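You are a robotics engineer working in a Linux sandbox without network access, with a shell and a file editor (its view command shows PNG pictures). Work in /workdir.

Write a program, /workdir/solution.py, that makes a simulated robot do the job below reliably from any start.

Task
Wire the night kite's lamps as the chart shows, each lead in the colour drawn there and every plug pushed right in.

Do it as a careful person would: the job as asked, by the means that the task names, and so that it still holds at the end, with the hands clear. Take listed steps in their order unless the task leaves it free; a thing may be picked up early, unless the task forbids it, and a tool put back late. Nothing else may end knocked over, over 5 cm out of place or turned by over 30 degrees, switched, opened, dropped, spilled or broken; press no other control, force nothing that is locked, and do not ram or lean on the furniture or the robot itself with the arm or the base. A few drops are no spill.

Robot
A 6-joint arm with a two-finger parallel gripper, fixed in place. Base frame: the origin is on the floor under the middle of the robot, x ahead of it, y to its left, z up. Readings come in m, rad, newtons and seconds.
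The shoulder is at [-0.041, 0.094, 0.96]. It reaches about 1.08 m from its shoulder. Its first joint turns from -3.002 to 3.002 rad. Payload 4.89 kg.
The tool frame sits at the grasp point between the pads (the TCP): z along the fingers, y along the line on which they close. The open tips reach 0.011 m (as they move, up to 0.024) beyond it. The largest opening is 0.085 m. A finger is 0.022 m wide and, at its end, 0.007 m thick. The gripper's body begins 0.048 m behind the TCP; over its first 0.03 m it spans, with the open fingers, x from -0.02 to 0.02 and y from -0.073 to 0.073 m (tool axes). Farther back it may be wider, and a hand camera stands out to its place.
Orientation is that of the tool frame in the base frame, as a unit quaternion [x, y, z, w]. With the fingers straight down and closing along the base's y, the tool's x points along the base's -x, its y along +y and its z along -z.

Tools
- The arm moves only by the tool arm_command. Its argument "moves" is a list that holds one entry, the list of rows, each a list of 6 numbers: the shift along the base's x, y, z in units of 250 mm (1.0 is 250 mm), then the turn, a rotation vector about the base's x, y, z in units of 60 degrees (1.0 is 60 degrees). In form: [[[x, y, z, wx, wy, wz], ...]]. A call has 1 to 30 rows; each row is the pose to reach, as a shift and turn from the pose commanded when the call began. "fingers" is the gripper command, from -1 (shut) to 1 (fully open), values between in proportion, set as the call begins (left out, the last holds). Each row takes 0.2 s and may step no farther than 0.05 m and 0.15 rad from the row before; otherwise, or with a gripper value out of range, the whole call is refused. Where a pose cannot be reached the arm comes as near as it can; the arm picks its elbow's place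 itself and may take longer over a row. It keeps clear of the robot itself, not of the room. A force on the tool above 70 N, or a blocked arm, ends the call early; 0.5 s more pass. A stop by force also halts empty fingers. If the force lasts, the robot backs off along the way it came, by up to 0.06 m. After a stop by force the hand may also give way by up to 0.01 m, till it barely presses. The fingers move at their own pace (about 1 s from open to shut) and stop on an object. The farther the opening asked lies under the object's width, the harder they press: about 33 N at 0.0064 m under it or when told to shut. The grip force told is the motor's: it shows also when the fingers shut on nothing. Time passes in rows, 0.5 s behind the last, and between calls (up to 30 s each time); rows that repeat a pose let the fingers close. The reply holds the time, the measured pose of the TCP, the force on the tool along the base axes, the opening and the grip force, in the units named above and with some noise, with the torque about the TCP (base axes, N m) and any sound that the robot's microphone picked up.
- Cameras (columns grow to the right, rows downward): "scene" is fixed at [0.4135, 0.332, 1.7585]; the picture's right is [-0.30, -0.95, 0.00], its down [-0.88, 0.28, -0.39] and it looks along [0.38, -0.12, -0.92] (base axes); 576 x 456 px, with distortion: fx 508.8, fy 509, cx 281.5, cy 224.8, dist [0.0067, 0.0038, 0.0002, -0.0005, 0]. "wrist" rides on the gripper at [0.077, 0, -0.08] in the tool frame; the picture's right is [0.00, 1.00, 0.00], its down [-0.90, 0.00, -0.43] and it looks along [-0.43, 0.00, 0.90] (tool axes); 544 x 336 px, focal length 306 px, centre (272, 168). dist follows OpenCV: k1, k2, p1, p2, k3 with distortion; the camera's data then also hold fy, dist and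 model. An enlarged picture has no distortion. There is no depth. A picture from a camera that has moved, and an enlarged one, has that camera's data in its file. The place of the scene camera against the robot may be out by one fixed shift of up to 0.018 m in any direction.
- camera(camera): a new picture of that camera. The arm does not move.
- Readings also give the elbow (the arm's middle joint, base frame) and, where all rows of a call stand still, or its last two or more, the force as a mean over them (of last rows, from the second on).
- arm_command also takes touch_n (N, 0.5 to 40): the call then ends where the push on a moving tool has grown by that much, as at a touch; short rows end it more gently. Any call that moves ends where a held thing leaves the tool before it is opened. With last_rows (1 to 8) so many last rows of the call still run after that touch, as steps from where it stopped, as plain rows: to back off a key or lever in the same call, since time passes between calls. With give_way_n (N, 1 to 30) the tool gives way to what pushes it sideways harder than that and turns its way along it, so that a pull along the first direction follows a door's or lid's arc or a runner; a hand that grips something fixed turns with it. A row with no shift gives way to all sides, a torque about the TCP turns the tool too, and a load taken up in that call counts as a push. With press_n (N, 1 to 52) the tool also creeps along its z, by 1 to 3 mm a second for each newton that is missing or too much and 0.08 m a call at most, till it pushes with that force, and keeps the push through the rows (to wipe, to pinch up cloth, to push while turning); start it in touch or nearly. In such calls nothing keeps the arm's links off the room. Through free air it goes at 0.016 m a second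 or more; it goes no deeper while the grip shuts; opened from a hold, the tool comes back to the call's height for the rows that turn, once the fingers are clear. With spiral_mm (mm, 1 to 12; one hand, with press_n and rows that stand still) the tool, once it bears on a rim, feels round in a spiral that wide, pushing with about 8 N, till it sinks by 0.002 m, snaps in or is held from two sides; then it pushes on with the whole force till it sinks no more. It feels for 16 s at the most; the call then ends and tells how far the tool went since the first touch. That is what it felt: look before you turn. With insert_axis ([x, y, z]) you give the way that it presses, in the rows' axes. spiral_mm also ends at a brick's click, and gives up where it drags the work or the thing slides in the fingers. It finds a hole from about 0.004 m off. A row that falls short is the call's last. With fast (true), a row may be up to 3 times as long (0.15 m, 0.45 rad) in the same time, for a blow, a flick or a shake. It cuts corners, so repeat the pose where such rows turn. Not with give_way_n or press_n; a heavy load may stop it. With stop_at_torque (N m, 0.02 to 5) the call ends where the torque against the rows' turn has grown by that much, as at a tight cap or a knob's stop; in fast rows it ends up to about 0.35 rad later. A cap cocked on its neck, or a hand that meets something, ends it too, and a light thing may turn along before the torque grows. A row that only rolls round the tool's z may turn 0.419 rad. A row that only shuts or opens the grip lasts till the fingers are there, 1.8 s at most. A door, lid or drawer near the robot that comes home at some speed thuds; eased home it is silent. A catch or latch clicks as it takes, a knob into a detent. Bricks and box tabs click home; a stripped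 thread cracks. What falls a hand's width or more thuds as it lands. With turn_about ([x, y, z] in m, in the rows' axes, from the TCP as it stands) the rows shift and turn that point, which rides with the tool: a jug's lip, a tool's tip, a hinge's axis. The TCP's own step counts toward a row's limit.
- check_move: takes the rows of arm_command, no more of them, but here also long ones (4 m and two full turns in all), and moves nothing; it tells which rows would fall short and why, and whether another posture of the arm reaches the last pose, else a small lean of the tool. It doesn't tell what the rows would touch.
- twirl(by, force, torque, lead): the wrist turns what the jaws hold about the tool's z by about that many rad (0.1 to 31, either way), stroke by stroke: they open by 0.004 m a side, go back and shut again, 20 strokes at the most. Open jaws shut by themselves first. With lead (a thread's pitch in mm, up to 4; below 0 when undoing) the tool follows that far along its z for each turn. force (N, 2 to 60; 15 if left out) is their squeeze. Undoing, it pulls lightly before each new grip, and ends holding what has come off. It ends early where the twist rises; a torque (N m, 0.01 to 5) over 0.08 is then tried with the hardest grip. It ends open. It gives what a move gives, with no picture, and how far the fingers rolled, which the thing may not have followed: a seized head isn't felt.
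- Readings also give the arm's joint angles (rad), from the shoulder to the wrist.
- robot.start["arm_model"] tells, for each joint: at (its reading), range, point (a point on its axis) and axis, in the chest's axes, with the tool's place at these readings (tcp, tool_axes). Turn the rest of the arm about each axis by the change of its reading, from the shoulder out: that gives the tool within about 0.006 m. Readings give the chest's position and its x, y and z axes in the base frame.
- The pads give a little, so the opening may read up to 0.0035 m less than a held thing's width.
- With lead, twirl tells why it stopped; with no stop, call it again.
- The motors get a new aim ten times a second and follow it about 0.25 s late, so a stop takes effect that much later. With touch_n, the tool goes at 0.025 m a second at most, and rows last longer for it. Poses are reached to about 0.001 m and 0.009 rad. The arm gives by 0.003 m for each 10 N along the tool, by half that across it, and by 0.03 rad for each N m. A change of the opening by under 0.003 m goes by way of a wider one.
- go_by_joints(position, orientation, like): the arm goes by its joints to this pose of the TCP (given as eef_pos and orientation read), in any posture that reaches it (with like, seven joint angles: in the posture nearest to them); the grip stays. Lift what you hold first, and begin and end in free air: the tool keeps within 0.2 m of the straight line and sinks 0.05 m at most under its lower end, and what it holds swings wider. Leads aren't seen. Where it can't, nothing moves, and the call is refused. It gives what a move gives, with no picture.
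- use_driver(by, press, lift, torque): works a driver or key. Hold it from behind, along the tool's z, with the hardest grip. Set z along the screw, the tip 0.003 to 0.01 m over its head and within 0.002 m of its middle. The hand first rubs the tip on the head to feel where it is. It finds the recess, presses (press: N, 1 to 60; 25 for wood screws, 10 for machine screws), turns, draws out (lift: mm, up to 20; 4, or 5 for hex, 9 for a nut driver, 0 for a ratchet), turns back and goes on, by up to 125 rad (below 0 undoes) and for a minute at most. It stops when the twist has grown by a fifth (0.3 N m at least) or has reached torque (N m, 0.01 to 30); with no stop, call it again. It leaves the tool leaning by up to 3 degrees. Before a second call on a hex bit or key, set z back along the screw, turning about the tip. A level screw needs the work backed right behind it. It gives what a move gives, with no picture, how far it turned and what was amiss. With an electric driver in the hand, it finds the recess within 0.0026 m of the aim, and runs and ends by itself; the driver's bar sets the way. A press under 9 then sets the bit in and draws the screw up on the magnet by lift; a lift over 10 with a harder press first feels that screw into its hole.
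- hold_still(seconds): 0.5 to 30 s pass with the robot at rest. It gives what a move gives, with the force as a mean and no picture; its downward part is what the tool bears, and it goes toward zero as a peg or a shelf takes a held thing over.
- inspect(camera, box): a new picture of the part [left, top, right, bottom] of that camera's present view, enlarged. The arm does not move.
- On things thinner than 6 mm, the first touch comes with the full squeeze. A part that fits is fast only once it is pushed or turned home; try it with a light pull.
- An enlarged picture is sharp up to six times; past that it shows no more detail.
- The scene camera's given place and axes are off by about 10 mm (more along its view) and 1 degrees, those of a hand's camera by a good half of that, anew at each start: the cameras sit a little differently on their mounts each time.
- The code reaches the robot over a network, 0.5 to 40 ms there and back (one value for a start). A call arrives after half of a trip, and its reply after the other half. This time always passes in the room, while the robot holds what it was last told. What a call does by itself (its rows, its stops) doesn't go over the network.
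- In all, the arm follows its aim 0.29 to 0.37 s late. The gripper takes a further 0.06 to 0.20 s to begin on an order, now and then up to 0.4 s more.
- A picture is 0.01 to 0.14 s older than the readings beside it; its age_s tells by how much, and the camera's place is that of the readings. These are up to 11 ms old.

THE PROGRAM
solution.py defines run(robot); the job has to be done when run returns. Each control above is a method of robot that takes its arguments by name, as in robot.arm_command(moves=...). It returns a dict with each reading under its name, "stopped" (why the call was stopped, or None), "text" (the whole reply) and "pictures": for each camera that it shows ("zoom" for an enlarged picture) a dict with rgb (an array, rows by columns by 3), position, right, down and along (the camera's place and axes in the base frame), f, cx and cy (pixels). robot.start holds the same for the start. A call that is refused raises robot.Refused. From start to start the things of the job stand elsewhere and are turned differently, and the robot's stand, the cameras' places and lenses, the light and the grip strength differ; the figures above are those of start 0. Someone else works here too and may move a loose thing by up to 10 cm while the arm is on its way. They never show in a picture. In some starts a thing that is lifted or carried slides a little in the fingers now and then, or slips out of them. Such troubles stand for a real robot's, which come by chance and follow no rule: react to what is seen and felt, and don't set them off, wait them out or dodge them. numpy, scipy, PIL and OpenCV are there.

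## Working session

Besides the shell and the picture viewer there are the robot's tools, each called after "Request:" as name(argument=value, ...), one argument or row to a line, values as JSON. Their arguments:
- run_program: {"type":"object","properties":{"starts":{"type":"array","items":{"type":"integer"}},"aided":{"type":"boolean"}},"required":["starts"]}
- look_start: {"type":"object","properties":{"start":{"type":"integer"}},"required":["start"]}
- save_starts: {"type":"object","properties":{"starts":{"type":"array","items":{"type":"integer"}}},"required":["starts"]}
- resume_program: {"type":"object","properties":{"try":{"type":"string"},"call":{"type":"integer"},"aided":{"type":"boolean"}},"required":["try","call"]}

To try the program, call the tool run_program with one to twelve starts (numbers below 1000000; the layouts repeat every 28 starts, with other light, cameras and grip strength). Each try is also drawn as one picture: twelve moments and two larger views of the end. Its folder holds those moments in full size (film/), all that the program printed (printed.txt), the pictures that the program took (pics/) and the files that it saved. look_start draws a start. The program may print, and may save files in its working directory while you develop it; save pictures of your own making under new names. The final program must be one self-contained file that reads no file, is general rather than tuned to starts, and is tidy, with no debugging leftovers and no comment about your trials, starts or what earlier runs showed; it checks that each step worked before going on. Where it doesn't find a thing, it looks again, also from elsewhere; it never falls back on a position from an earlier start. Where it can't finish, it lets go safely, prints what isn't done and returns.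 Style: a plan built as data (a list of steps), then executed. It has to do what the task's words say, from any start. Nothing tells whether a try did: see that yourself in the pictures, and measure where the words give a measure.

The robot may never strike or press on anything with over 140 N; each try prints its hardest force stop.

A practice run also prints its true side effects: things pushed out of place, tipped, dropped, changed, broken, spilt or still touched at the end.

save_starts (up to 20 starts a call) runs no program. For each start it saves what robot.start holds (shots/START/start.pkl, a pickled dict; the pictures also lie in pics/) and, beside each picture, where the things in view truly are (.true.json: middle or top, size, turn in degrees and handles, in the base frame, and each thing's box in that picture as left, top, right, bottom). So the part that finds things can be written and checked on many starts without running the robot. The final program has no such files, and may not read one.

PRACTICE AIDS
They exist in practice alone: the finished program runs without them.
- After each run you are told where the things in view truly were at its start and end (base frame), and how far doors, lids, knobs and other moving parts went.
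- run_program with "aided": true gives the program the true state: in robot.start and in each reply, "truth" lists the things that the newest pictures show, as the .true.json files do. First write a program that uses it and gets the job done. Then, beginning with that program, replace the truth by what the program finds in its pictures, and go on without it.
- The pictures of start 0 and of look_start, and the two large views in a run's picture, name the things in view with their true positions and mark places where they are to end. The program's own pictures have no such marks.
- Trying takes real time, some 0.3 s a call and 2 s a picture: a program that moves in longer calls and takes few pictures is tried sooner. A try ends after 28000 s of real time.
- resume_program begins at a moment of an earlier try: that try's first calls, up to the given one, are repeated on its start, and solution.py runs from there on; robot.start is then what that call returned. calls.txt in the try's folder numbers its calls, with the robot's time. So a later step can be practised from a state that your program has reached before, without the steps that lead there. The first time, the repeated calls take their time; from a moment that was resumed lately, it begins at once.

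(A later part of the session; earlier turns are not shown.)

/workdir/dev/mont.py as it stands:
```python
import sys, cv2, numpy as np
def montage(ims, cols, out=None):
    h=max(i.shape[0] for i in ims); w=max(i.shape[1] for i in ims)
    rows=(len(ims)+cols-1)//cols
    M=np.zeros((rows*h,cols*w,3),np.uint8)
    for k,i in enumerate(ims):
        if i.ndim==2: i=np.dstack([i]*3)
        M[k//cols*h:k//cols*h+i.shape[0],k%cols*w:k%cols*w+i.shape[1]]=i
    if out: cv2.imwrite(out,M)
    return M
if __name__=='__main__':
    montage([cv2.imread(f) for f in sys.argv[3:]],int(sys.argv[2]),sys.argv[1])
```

Request:
run_program(
  starts=[148,149,150,151,152,153,154,155,156,157,158,159],
)

```text
start 148: the program ran to its end; ended at 845 s after 316 calls; force stops 0; side effects: none; picture: runs/036_start148/film.png
truly, at the start (base frame, m): red lead middle [0.591, -0.126, 0.742]; red plug middle [0.58, -0.055, 0.746], turned 132.0 degrees; red plug middle [0.621, -0.061, 0.746], turned 82.0 degrees; yellow lead middle [0.46, 0.53, 0.742]; yellow plug middle [0.441, 0.456, 0.746], turned 17.0 degrees; yellow plug middle [0.483, 0.457, 0.746], turned 163.0 degrees; white lead middle [0.52, -0.19, 0.742]; white plug middle [0.488, -0.118, 0.746], turned 174.0 degrees; white plug middle [0.529, -0.112, 0.746], turned 50.0 degrees; white lead middle [0.753, 0.528, 0.742]; white plug middle [0.735, 0.451, 0.746], turned 42.0 degrees; white plug middle [0.777, 0.453, 0.746], turned 167.0 degrees; green lead middle [0.688, -0.126, 0.742]; green plug middle [0.661, -0.065, 0.746], turned 166.0 degrees; green plug middle [0.703, -0.061, 0.746], turned 30.0 degrees; green lead middle [0.559, 0.548, 0.742]
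truly, at the end (base frame, m): red lead middle [0.549, 0.186, 0.804]; red plug middle [0.501, 0.18, 0.775], turned -115.0 degrees; red plug middle [0.581, 0.228, 0.775], turned 50.0 degrees; yellow lead middle [0.606, 0.181, 0.818]; yellow plug middle [0.581, 0.131, 0.776], turned -114.0 degrees; yellow plug middle [0.669, 0.191, 0.775], turned 91.0 degrees; white lead middle [0.535, 0.21, 0.791]; white plug middle [0.524, 0.254, 0.775], turned -38.0 degrees; white plug middle [0.581, 0.196, 0.775], turned 70.0 degrees; white lead middle [0.556, 0.169, 0.812]; white plug middle [0.581, 0.164, 0.775], turned -104.0 degrees; white plug middle [0.524, 0.106, 0.775], turned -103.0 degrees; green lead middle [0.494, 0.322, 0.826]; green plug middle [0.495, 0.352, 0.775], turned 126.0 degrees; green plug middle [0.523, 0.306, 0.775], turned -9.0 degrees; green lead middle [0.535, 0.031, 0.819]
All leads are wired as the chart shows.

start 149: the program ran to its end; ended at 970 s after 349 calls; force stops 0; side effects: none; picture: runs/036_start149/film.png
truly, at the start (base frame, m): red lead middle [0.67, -0.015, 0.744]; red plug middle [0.616, 0.034, 0.746], turned 33.0 degrees; red plug middle [0.655, 0.055, 0.747], turned 12.0 degrees; yellow lead middle [0.527, 0.686, 0.742]; yellow plug middle [0.505, 0.612, 0.746], turned 15.0 degrees; yellow plug middle [0.547, 0.612, 0.746], turned 161.0 degrees; white lead middle [0.518, -0.072, 0.742]; white plug middle [0.505, 0.006, 0.746], turned 159.0 degrees; white plug middle [0.547, 0.001, 0.746], turned 35.0 degrees; white lead middle [0.83, 0.616, 0.742]; white plug middle [0.769, 0.566, 0.746], turned 4.0 degrees; white plug middle [0.803, 0.542, 0.746], turned 129.0 degrees; green lead middle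 [0.693, 0.011, 0.742]; green plug middle [0.706, 0.077, 0.746], turned 119.0 degrees; green plug middle [0.742, 0.056, 0.746], turned -1.0 degrees; green lead middle [0.7, 0.654, 0.742]
truly, at the end (base frame, m): red lead middle [0.598, 0.285, 0.804]; red plug middle [0.551, 0.28, 0.775], turned -123.0 degrees; red plug middle [0.631, 0.328, 0.775], turned 57.0 degrees; yellow lead middle [0.671, 0.293, 0.805]; yellow plug middle [0.719, 0.291, 0.775], turned -91.0 degrees; yellow plug middle [0.631, 0.232, 0.775], turned -63.0 degrees; white lead middle [0.611, 0.344, 0.785]; white plug middle [0.574, 0.354, 0.775], turned -35.0 degrees; white plug middle [0.631, 0.296, 0.775], turned 69.0 degrees; white lead middle [0.602, 0.27, 0.814]; white plug middle [0.631, 0.264, 0.775], turned -90.0 degrees; white plug middle [0.574, 0.206, 0.775], turned -113.0 degrees; green lead middle [0.586, 0.426, 0.82]; green plug middle [0.574, 0.406, 0.775], turned -22.0 degrees; green plug middle [0.545, 0.452, 0.775], turned -83.0 degrees; green lead middle [0.568, 0.131, 0.789]
All leads are wired as the chart shows.

start 150: the program ran to its end; ended at 800 s after 300 calls; force stops 0; side effects: none; picture: runs/036_start150/film.png
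truly, at the start (base frame, m): red lead middle [0.833, -0.02, 0.742]; red plug middle [0.792, 0.039, 0.746], turned 158.0 degrees; red plug middle [0.832, 0.052, 0.746], turned 108.0 degrees; yellow lead middle [0.635, 0.556, 0.742]; yellow plug middle [0.601, 0.488, 0.746], turned 4.0 degrees; yellow plug middle [0.642, 0.48, 0.746], turned 150.0 degrees; white lead middle [0.581, -0.199, 0.742]; white plug middle [0.602, -0.123, 0.746], turned 133.0 degrees; white plug middle [0.638, -0.145, 0.746], turned 9.0 degrees; white lead middle [0.748, 0.501, 0.742]; white plug middle [0.702, 0.436, 0.746], turned 17.0 degrees; white plug middle [0.741, 0.422, 0.746], turned 145.0 degrees; green lead middle [0.626, -0.049, 0.742]; green plug middle [0.631, 0.018, 0.746], turned 138.0 degrees; green plug middle [0.67, 0.002, 0.746], turned 2.0 degrees; green lead middle [0.804, 0.482, 0.742]
truly, at the end (base frame, m): red lead middle [0.647, 0.229, 0.795]; red plug middle [0.601, 0.23, 0.775], turned 74.0 degrees; red plug middle [0.681, 0.278, 0.775], turned -119.0 degrees; yellow lead middle [0.739, 0.192, 0.794]; yellow plug middle [0.769, 0.241, 0.775], turned 92.0 degrees; yellow plug middle [0.681, 0.182, 0.775], turned -45.0 degrees; white lead middle [0.686, 0.294, 0.81]; white plug middle [0.681, 0.246, 0.775], turned 70.0 degrees; white plug middle [0.624, 0.304, 0.775], turned -85.0 degrees; white lead middle [0.657, 0.212, 0.8]; white plug middle [0.681, 0.214, 0.775], turned -117.0 degrees; white plug middle [0.624, 0.156, 0.775], turned -105.0 degrees; green lead middle [0.606, 0.378, 0.832]; green plug middle [0.595, 0.402, 0.775], turned 54.0 degrees; green plug middle [0.624, 0.356, 0.775], turned -23.0 degrees; green lead middle [0.633, 0.085, 0.825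]
All leads are wired as the chart shows.

start 151: the program ran to its end; ended at 897 s after 326 calls; force stops 0; side effects: none; picture: runs/036_start151/film.png
truly, at the start (base frame, m): red lead middle [0.764, -0.126, 0.742]; red plug middle [0.767, -0.054, 0.746], turned 120.0 degrees; red plug middle [0.807, -0.068, 0.746], turned 70.0 degrees; yellow lead middle [0.568, 0.624, 0.742]; yellow plug middle [0.519, 0.565, 0.746], turned -8.0 degrees; yellow plug middle [0.558, 0.549, 0.746], turned 138.0 degrees; white lead middle [0.621, -0.076, 0.742]; white plug middle [0.574, -0.016, 0.746], turned -161.0 degrees; white plug middle [0.611, 0.005, 0.746], turned 48.0 degrees; white lead middle [0.685, 0.496, 0.742]; white plug middle [0.685, 0.418, 0.746], turned 52.0 degrees; white plug middle [0.725, 0.428, 0.746], turned -180.0 degrees; green lead middle [0.695, -0.177, 0.742]; green plug middle [0.652, -0.127, 0.746], turned -165.0 degrees; green plug middle [0.69, -0.111, 0.746], turned 45.0 degrees; green lead middle [0.724, 0.622, 0.742]
truly, at the end (base frame, m): red lead middle [0.593, 0.276, 0.798]; red plug middle [0.631, 0.278, 0.775], turned 48.0 degrees; red plug middle [0.551, 0.23, 0.775], turned -35.0 degrees; yellow lead middle [0.687, 0.193, 0.791]; yellow plug middle [0.719, 0.241, 0.775], turned 81.0 degrees; yellow plug middle [0.631, 0.182, 0.775], turned -47.0 degrees; white lead middle [0.613, 0.215, 0.813]; white plug middle [0.574, 0.155, 0.775], turned 76.0 degrees; white plug middle [0.631, 0.214, 0.775], turned 80.0 degrees; white lead middle [0.584, 0.286, 0.791]; white plug middle [0.631, 0.246, 0.775], turned -110.0 degrees; white plug middle [0.574, 0.304, 0.775], turned 163.0 degrees; green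 lead middle [0.577, 0.389, 0.824]; green plug middle [0.545, 0.403, 0.775], turned -73.0 degrees; green plug middle [0.574, 0.356, 0.775], turned -20.0 degrees; green lead middle [0.548, 0.089, 0.826]
All leads are wired as the chart shows.

start 152: the program ran to its end; ended at 960 s after 344 calls; force stops 0; side effects: none; picture: runs/036_start152/film.png
truly, at the start (base frame, m): red lead middle [0.718, -0.108, 0.742]; red plug middle [0.668, -0.056, 0.746], turned 167.0 degrees; red plug middle [0.706, -0.037, 0.746], turned 117.0 degrees; yellow lead middle [0.497, 0.623, 0.742]; yellow plug middle [0.478, 0.549, 0.746], turned 17.0 degrees; yellow plug middle [0.52, 0.55, 0.746], turned 163.0 degrees; white lead middle [0.451, -0.135, 0.742]; white plug middle [0.465, -0.057, 0.746], turned 139.0 degrees; white plug middle [0.503, -0.075, 0.746], turned 14.0 degrees; white lead middle [0.706, 0.573, 0.742]; white plug middle [0.697, 0.495, 0.746], turned 49.0 degrees; white plug middle [0.739, 0.501, 0.746], turned 174.0 degrees; green lead middle [0.541, -0.027, 0.742]; green plug middle [0.51, 0.033, 0.746], turned 169.0 degrees; green plug middle [0.552, 0.039, 0.746], turned 34.0 degrees; green lead middle [0.634, 0.536, 0.742]
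truly, at the end (base frame, m): red lead middle [0.556, 0.294, 0.798]; red plug middle [0.502, 0.28, 0.775], turned -24.0 degrees; red plug middle [0.581, 0.328, 0.775], turned 0.0 degrees; yellow lead middle [0.636, 0.243, 0.791]; yellow plug middle [0.669, 0.291, 0.775], turned 71.0 degrees; yellow plug middle [0.581, 0.232, 0.775], turned -50.0 degrees; white lead middle [0.583, 0.344, 0.797]; white plug middle [0.581, 0.296, 0.775], turned 69.0 degrees; white plug middle [0.524, 0.354, 0.775], turned -84.0 degrees; white lead middle [0.557, 0.268, 0.807]; white plug middle [0.581, 0.264, 0.775], turned -97.0 degrees; white plug middle [0.524, 0.206, 0.775], turned -101.0 degrees; green lead middle [0.529, 0.438, 0.823]; green plug middle [0.495, 0.451, 0.776], turned -67.0 degrees; green plug middle [0.524, 0.406, 0.775], turned 9.0 degrees; green lead middle [0.532, 0.134, 0.828]
Trouble with the green lead from left OUT to left tip IN: the green lead's second plug can't be grasped
Trouble with the green lead from left OUT to left tip IN: the green lead's second plug can't be grasped
All leads are wired as the chart shows.

start 153: the program ran to its end; ended at 955 s after 344 calls; force stops 0; side effects: none; picture: runs/036_start153/film.png
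truly, at the start (base frame, m): red lead middle [0.722, 0.114, 0.742]; red plug middle [0.711, 0.185, 0.746], turned 19.0 degrees; red plug middle [0.752, 0.179, 0.746], turned 37.0 degrees; yellow lead middle [0.652, 0.69, 0.742]; yellow plug middle [0.62, 0.621, 0.746], turned 6.0 degrees; yellow plug middle [0.661, 0.615, 0.746], turned 152.0 degrees; white lead middle [0.668, 0.098, 0.742]; white plug middle [0.626, 0.164, 0.746], turned -177.0 degrees; white plug middle [0.666, 0.176, 0.746], turned 20.0 degrees; white lead middle [0.807, 0.645, 0.742]; white plug middle [0.76, 0.582, 0.746], turned 18.0 degrees; white plug middle [0.799, 0.567, 0.746], turned 143.0 degrees; green lead middle [0.634, 0.004, 0.742]; green plug middle [0.604, 0.063, 0.746], turned 160.0 degrees; green plug middle [0.646, 0.07, 0.746], turned 28.0 degrees; green lead middle [0.568, 0.739, 0.742]
truly, at the end (base frame, m): red lead middle [0.598, 0.385, 0.805]; red plug middle [0.552, 0.38, 0.775], turned -145.0 degrees; red plug middle [0.631, 0.428, 0.775], turned 18.0 degrees; yellow lead middle [0.654, 0.384, 0.815]; yellow plug middle [0.631, 0.332, 0.775], turned -113.0 degrees; yellow plug middle [0.719, 0.392, 0.775], turned 82.0 degrees; white lead middle [0.632, 0.446, 0.8]; white plug middle [0.631, 0.396, 0.775], turned 70.0 degrees; white plug middle [0.574, 0.454, 0.775], turned -94.0 degrees; white lead middle [0.599, 0.375, 0.815]; white plug middle [0.574, 0.306, 0.775], turned -133.0 degrees; white plug middle [0.631, 0.364, 0.775], turned -109.0 degrees; green lead middle [0.587, 0.531, 0.816]; green plug middle [0.575, 0.506, 0.776], turned -10.0 degrees; green plug middle [0.545, 0.552, 0.775], turned -115.0 degrees; green lead middle [0.587, 0.234, 0.817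]
All leads are wired as the chart shows.

start 154: the program ran to its end; ended at 994 s after 367 calls; force stops 0; side effects: none; picture: runs/036_start154/film.png
truly, at the start (base frame, m): red lead middle [0.79, -0.112, 0.742]; red plug middle [0.764, -0.045, 0.746], turned 144.0 degrees; red plug middle [0.806, -0.042, 0.746], turned 95.0 degrees; yellow lead middle [0.786, 0.448, 0.743]; yellow plug middle [0.79, 0.396, 0.746], turned 168.0 degrees; yellow plug middle [0.831, 0.389, 0.746], turned 168.0 degrees; white lead middle [0.731, -0.212, 0.742]; white plug middle [0.669, -0.164, 0.746], turned -159.0 degrees; white plug middle [0.702, -0.139, 0.746], turned 77.0 degrees; white lead middle [0.873, 0.592, 0.742]; white plug middle [0.856, 0.515, 0.746], turned 42.0 degrees; white plug middle [0.898, 0.517, 0.746], turned 167.0 degrees; green lead middle [0.911, -0.126, 0.742]; green plug middle [0.892, -0.062, 0.746], turned 159.0 degrees; green plug middle [0.934, -0.063, 0.746], turned 23.0 degrees; green lead middle [0.783, 0.554, 0.742]
truly, at the end (base frame, m): red lead middle [0.756, 0.195, 0.799]; red plug middle [0.701, 0.18, 0.775], turned -14.0 degrees; red plug middle [0.781, 0.228, 0.775], turned 21.0 degrees; yellow lead middle [0.818, 0.18, 0.787]; yellow plug middle [0.869, 0.191, 0.775], turned -98.0 degrees; yellow plug middle [0.781, 0.132, 0.775], turned -51.0 degrees; white lead middle [0.762, 0.245, 0.785]; white plug middle [0.724, 0.254, 0.775], turned -19.0 degrees; white plug middle [0.781, 0.196, 0.775], turned 70.0 degrees; white lead middle [0.746, 0.171, 0.828]; white plug middle [0.724, 0.106, 0.775], turned -123.0 degrees; white plug middle [0.781, 0.164, 0.775], turned -106.0 degrees; green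 lead middle [0.734, 0.326, 0.825]; green plug middle [0.724, 0.306, 0.775], turned -20.0 degrees; green plug middle [0.695, 0.352, 0.775], turned -90.0 degrees; green lead middle [0.734, 0.03, 0.821]
Trouble with the yellow lead from C to nose IN: the yellow lead's second plug can't be grasped
Trouble with the yellow lead from C to nose IN: the yellow lead's second plug can't be grasped
All leads are wired as the chart shows.

start 155: the program ran to its end; ended at 1086 s after 404 calls; force stops 0; side effects: none; picture: runs/036_start155/film.png
truly, at the start (base frame, m): red lead middle [0.865, -0.094, 0.742]; red plug middle [0.808, -0.049, 0.746], turned 175.0 degrees; red plug middle [0.842, -0.025, 0.746], turned 125.0 degrees; yellow lead middle [0.62, 0.643, 0.743]; yellow plug middle [0.563, 0.591, 0.746], turned 148.0 degrees; yellow plug middle [0.6, 0.571, 0.746], turned 149.0 degrees; white lead middle [0.543, -0.119, 0.742]; white plug middle [0.568, -0.045, 0.746], turned 130.0 degrees; white plug middle [0.603, -0.068, 0.746], turned 6.0 degrees; white lead middle [0.816, 0.646, 0.742]; white plug middle [0.788, 0.572, 0.746], turned 35.0 degrees; white plug middle [0.83, 0.568, 0.746], turned 159.0 degrees; green lead middle [0.686, -0.123, 0.742]; green plug middle [0.679, -0.056, 0.746], turned 148.0 degrees; green plug middle [0.72, -0.065, 0.746], turned 12.0 degrees; green lead middle [0.664, 0.624, 0.744]
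truly, at the end (base frame, m): red lead middle [0.643, 0.329, 0.808]; red plug middle [0.681, 0.328, 0.775], turned 43.0 degrees; red plug middle [0.601, 0.28, 0.775], turned -46.0 degrees; yellow lead middle [0.734, 0.242, 0.793]; yellow plug middle [0.769, 0.291, 0.775], turned 96.0 degrees; yellow plug middle [0.681, 0.232, 0.775], turned -12.0 degrees; white lead middle [0.684, 0.345, 0.815]; white plug middle [0.681, 0.296, 0.775], turned 68.0 degrees; white plug middle [0.624, 0.354, 0.775], turned -96.0 degrees; white lead middle [0.661, 0.253, 0.795]; white plug middle [0.681, 0.264, 0.775], turned -90.0 degrees; white plug middle [0.624, 0.206, 0.775], turned -122.0 degrees; green lead middle [0.637, 0.428, 0.815]; green plug middle [0.624, 0.406, 0.775], turned -21.0 degrees; green plug middle [0.595, 0.452, 0.775], turned -115.0 degrees; green lead middle [0.598, 0.134, 0.831]
Trouble with the white lead from B to right IN: the white plug is not where it was expected
All leads are wired as the chart shows.

start 156: the program ran to its end; ended at 882 s after 323 calls; force stops 0; side effects: none; picture: runs/036_start156/film.png
truly, at the start (base frame, m): red lead middle [0.862, 0.035, 0.742]; red plug middle [0.808, 0.083, 0.746], turned 172.0 degrees; red plug middle [0.844, 0.105, 0.746], turned 122.0 degrees; yellow lead middle [0.667, 0.574, 0.742]; yellow plug middle [0.621, 0.514, 0.746], turned -6.0 degrees; yellow plug middle [0.66, 0.497, 0.746], turned 140.0 degrees; white lead middle [0.629, -0.134, 0.742]; white plug middle [0.568, -0.084, 0.746], turned -164.0 degrees; white plug middle [0.603, -0.06, 0.747], turned -96.0 degrees; white lead middle [0.804, 0.677, 0.742]; white plug middle [0.788, 0.6, 0.746], turned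 43.0 degrees; white plug middle [0.83, 0.602, 0.746], turned 168.0 degrees; green lead middle [0.609, -0.051, 0.742]; green plug middle [0.606, 0.016, 0.746], turned 134.0 degrees; green plug middle [0.646, 0.005, 0.746], turned 34.0 degrees; green lead middle [0.726, 0.587, 0.742]
truly, at the end (base frame, m): red lead middle [0.645, 0.288, 0.819]; red plug middle [0.681, 0.328, 0.775], turned 20.0 degrees; red plug middle [0.601, 0.28, 0.775], turned -41.0 degrees; yellow lead middle [0.738, 0.243, 0.793]; yellow plug middle [0.769, 0.291, 0.775], turned 82.0 degrees; yellow plug middle [0.681, 0.232, 0.775], turned -43.0 degrees; white lead middle [0.662, 0.344, 0.785]; white plug middle [0.624, 0.354, 0.775], turned -28.0 degrees; white plug middle [0.681, 0.296, 0.775], turned 69.0 degrees; white lead middle [0.659, 0.269, 0.822]; white plug middle [0.681, 0.264, 0.775], turned -91.0 degrees; white plug middle [0.624, 0.206, 0.775], turned -95.0 degrees; green lead middle [0.628, 0.421, 0.831]; green plug middle [0.624, 0.406, 0.775], turned -22.0 degrees; green plug middle [0.595, 0.452, 0.775], turned -80.0 degrees; green lead middle [0.632, 0.135, 0.828]
All leads are wired as the chart shows.

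start 157: the program ran to its end; ended at 914 s after 349 calls; force stops 0; side effects: none; picture: runs/036_start157/film.png
truly, at the start (base frame, m): red lead middle [0.801, -0.107, 0.742]; red plug middle [0.772, -0.041, 0.746], turned 146.0 degrees; red plug middle [0.814, -0.036, 0.746], turned 97.0 degrees; yellow lead middle [0.542, 0.604, 0.742]; yellow plug middle [0.543, 0.528, 0.746], turned 32.0 degrees; yellow plug middle [0.583, 0.54, 0.746], turned 178.0 degrees; white lead middle [0.644, -0.012, 0.742]; white plug middle [0.67, 0.051, 0.746], turned 150.0 degrees; white plug middle [0.71, 0.037, 0.746], turned -10.0 degrees; white lead middle [0.802, 0.642, 0.742]; white plug middle [0.806, 0.563, 0.746], turned 58.0 degrees; white plug middle [0.846, 0.577, 0.746], turned -177.0 degrees; green lead middle [0.636, -0.083, 0.742]; green plug middle [0.643, -0.016, 0.747], turned -165.0 degrees; green plug middle [0.681, -0.033, 0.746], turned 16.0 degrees; green lead middle [0.74, 0.579, 0.742]
truly, at the end (base frame, m): red lead middle [0.643, 0.327, 0.822]; red plug middle [0.681, 0.328, 0.775], turned 51.0 degrees; red plug middle [0.6, 0.28, 0.776], turned -30.0 degrees; yellow lead middle [0.737, 0.242, 0.791]; yellow plug middle [0.769, 0.291, 0.775], turned 84.0 degrees; yellow plug middle [0.681, 0.231, 0.775], turned -50.0 degrees; white lead middle [0.67, 0.25, 0.837]; white plug middle [0.681, 0.264, 0.775], turned 70.0 degrees; white plug middle [0.624, 0.206, 0.775], turned -25.0 degrees; white lead middle [0.659, 0.343, 0.784]; white plug middle [0.681, 0.296, 0.775], turned -113.0 degrees; white plug middle [0.624, 0.354, 0.775], turned 141.0 degrees; green lead middle [0.615, 0.137, 0.834]; green plug middle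 [0.595, 0.108, 0.775], turned 131.0 degrees; green plug middle [0.624, 0.154, 0.775], turned 175.0 degrees; green lead middle [0.604, 0.425, 0.832]
Trouble with the green lead from right OUT to right tip IN: the green lead's second plug can't be grasped
Trouble with the green lead from right OUT to right tip IN: the green lead's second plug can't be grasped
All leads are wired as the chart shows.

start 158: the program ran to its end; ended at 1023 s after 373 calls; force stops 0; side effects: none; picture: runs/036_start158/film.png
truly, at the start (base frame, m): red lead middle [0.713, -0.041, 0.742]; red plug middle [0.697, 0.029, 0.746], turned 136.0 degrees; red plug middle [0.739, 0.026, 0.746], turned 86.0 degrees; yellow lead middle [0.614, 0.521, 0.742]; yellow plug middle [0.618, 0.451, 0.746], turned 15.0 degrees; yellow plug middle [0.66, 0.457, 0.746], turned 83.0 degrees; white lead middle [0.488, -0.13, 0.742]; white plug middle [0.479, -0.052, 0.746], turned 156.0 degrees; white plug middle [0.52, -0.058, 0.746], turned 32.0 degrees; white lead middle [0.824, 0.597, 0.742]; white plug middle [0.805, 0.52, 0.746], turned 41.0 degrees; white plug middle [0.847, 0.521, 0.746], turned 166.0 degrees; green lead middle [0.609, -0.064, 0.742]; green plug middle [0.604, 0.003, 0.746], turned 146.0 degrees; green plug middle [0.645, -0.008, 0.746], turned 10.0 degrees; green lead middle [0.671, 0.612, 0.742]
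truly, at the end (base frame, m): red lead middle [0.6, 0.265, 0.833]; red plug middle [0.631, 0.278, 0.775], turned 19.0 degrees; red plug middle [0.551, 0.23, 0.775], turned -36.0 degrees; yellow lead middle [0.69, 0.193, 0.796]; yellow plug middle [0.719, 0.241, 0.775], turned 80.0 degrees; yellow plug middle [0.631, 0.182, 0.775], turned -45.0 degrees; white lead middle [0.608, 0.295, 0.783]; white plug middle [0.574, 0.305, 0.775], turned -38.0 degrees; white plug middle [0.631, 0.246, 0.775], turned 70.0 degrees; white lead middle [0.595, 0.221, 0.828]; white plug middle [0.574, 0.156, 0.775], turned -116.0 degrees; white plug middle [0.631, 0.214, 0.775], turned -106.0 degrees; green lead middle [0.586, 0.379, 0.818]; green plug middle [0.574, 0.356, 0.775], turned -20.0 degrees; green plug middle [0.545, 0.403, 0.775], turned -120.0 degrees; green lead middle [0.547, 0.096, 0.817]
Trouble with the yellow lead from C to nose IN: the yellow lead's second plug can't be grasped
Trouble with the yellow lead from C to nose IN: the yellow lead's second plug can't be grasped
All leads are wired as the chart shows.

start 159: the program ran to its end; ended at 1044 s after 365 calls; force stops 0; side effects: none; picture: runs/036_start159/film.png
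truly, at the start (base frame, m): red lead middle [0.834, -0.027, 0.742]; red plug middle [0.851, 0.042, 0.746], turned 109.0 degrees; red plug middle [0.887, 0.021, 0.746], turned 59.0 degrees; yellow lead middle [0.622, 0.627, 0.742]; yellow plug middle [0.641, 0.553, 0.746], turned 46.0 degrees; yellow plug middle [0.677, 0.575, 0.746], turned -168.0 degrees; white lead middle [0.746, 0.007, 0.742]; white plug middle [0.687, 0.061, 0.746], turned -163.0 degrees; white plug middle [0.723, 0.083, 0.746], turned 73.0 degrees; white lead middle [0.846, 0.571, 0.742]; white plug middle [0.788, 0.517, 0.746], turned 8.0 degrees; white plug middle [0.824, 0.495, 0.746], turned 133.0 degrees; green lead middle [0.603, -0.081, 0.742]; green plug middle [0.601, -0.015, 0.746], turned 143.0 degrees; green plug middle [0.641, -0.027, 0.746], turned 7.0 degrees; green lead middle [0.78, 0.674, 0.742]
truly, at the end (base frame, m): red lead middle [0.692, 0.322, 0.79]; red plug middle [0.731, 0.328, 0.775], turned 49.0 degrees; red plug middle [0.651, 0.28, 0.775], turned -27.0 degrees; yellow lead middle [0.79, 0.243, 0.794]; yellow plug middle [0.819, 0.291, 0.775], turned 94.0 degrees; yellow plug middle [0.731, 0.232, 0.775], turned -58.0 degrees; white lead middle [0.702, 0.326, 0.794]; white plug middle [0.674, 0.354, 0.775], turned 20.0 degrees; white plug middle [0.731, 0.296, 0.775], turned 70.0 degrees; white lead middle [0.702, 0.272, 0.812]; white plug middle [0.731, 0.264, 0.775], turned -81.0 degrees; white plug middle [0.674, 0.206, 0.775], turned -84.0 degrees; green lead middle [0.687, 0.427, 0.815]; green plug middle [0.674, 0.406, 0.775], turned -19.0 degrees; green plug middle [0.645, 0.452, 0.775], turned -117.0 degrees; green lead middle [0.643, 0.142,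 0.813]
Trouble with the white lead from A to left IN: the plug did not go into left IN
All leads are wired as the chart shows.
```

```bash
cd /workdir; cat dev/verify.py; python dev/verify.py 036; ls -la v/a.png v/b.png
```

```text
import sys,glob,os,cv2,json,numpy as np
sys.path.insert(0,'/workdir/dev')
from mont import montage
# end picture of each run (from film.png, wrist view) -> v/a.png ; last looks at the four green sockets -> v/b.png
ends=[];close=[]
OFF={'LO':(-.057,.126),'LT':(-.086,.172),'RO':(-.057,-.126),'RT':(-.086,-.172)}
KITE=json.load(open('/workdir/dev/kitexy.json'))
for run in sorted(glob.glob(f'/workdir/runs/{sys.argv[1]}_start*')):
    s=int(run.split('start')[1]); k=np.array(KITE[str(s%28)])
    fs=sorted(glob.glob(run+'/pics/*zoom.json'),key=lambda f:-int(os.path.basename(f).split('_')[0]))
    ps=[(f,json.load(open(f))) for f in fs[:70]]
    for name,o in OFF.items():
        spot=np.r_[k+o,.7675]
        for f,p in ps:
            l=np.array([p['right'],p['down'],p['along']])@(spot-p['position']); px=l[:2]/l[2]*p['f']+[p['cx'],p['cy']]
            if np.abs(px-[272,168]).max()<95 and l[2]<.36:
                im=cv2.imread(f[:-4]+'png'); im=cv2.getRectSubPix(im,(200,220),(float(px[0]),float(px[1])+25)); im=cv2.resize(im[::-1,::-1].copy(),(165,180),interpolation=cv2.INTER_AREA); break
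        else: im=np.zeros((180,165,3),np.uint8)
        cv2.putText(im,f'{s} {name}',(2,13),0,.45,(255,0,255),1); close.append(im)
    im=cv2.imread(sorted(glob.glob(run+'/film/*'))[-1]); h,w=im.shape[:2]
    p=json.load(open(run+'/pics/000_scene.json')); l=np.array([p['right'],p['down'],p['along']])@(np.r_[k+[-.02,0],.77]-p['position']); px=(l[:2]/l[2]*p['f']+[p['cx'],p['cy']])
    H,W=cv2.imread(run+'/pics/000_scene.png').shape[:2]; sc=h/H; px=px*sc+[(w-W*sc)/2,0]; r=int(.26*p['f']/l[2]*sc)
    im=cv2.resize(cv2.getRectSubPix(im,(2*r,2*r),tuple(map(float,px))),(335,335),interpolation=cv2.INTER_CUBIC); cv2.putText(im,str(s),(2,15),0,.55,(255,0,255),2); ends.append(im)
montage(ends,4,'/workdir/v/a.png'); montage(close,8,'/workdir/v/b.png')
-rw-r--r-- 1 agent agent 1621146 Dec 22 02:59 v/a.png
-rw-r--r-- 1 agent agent 1892081 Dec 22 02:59 v/b.png
```

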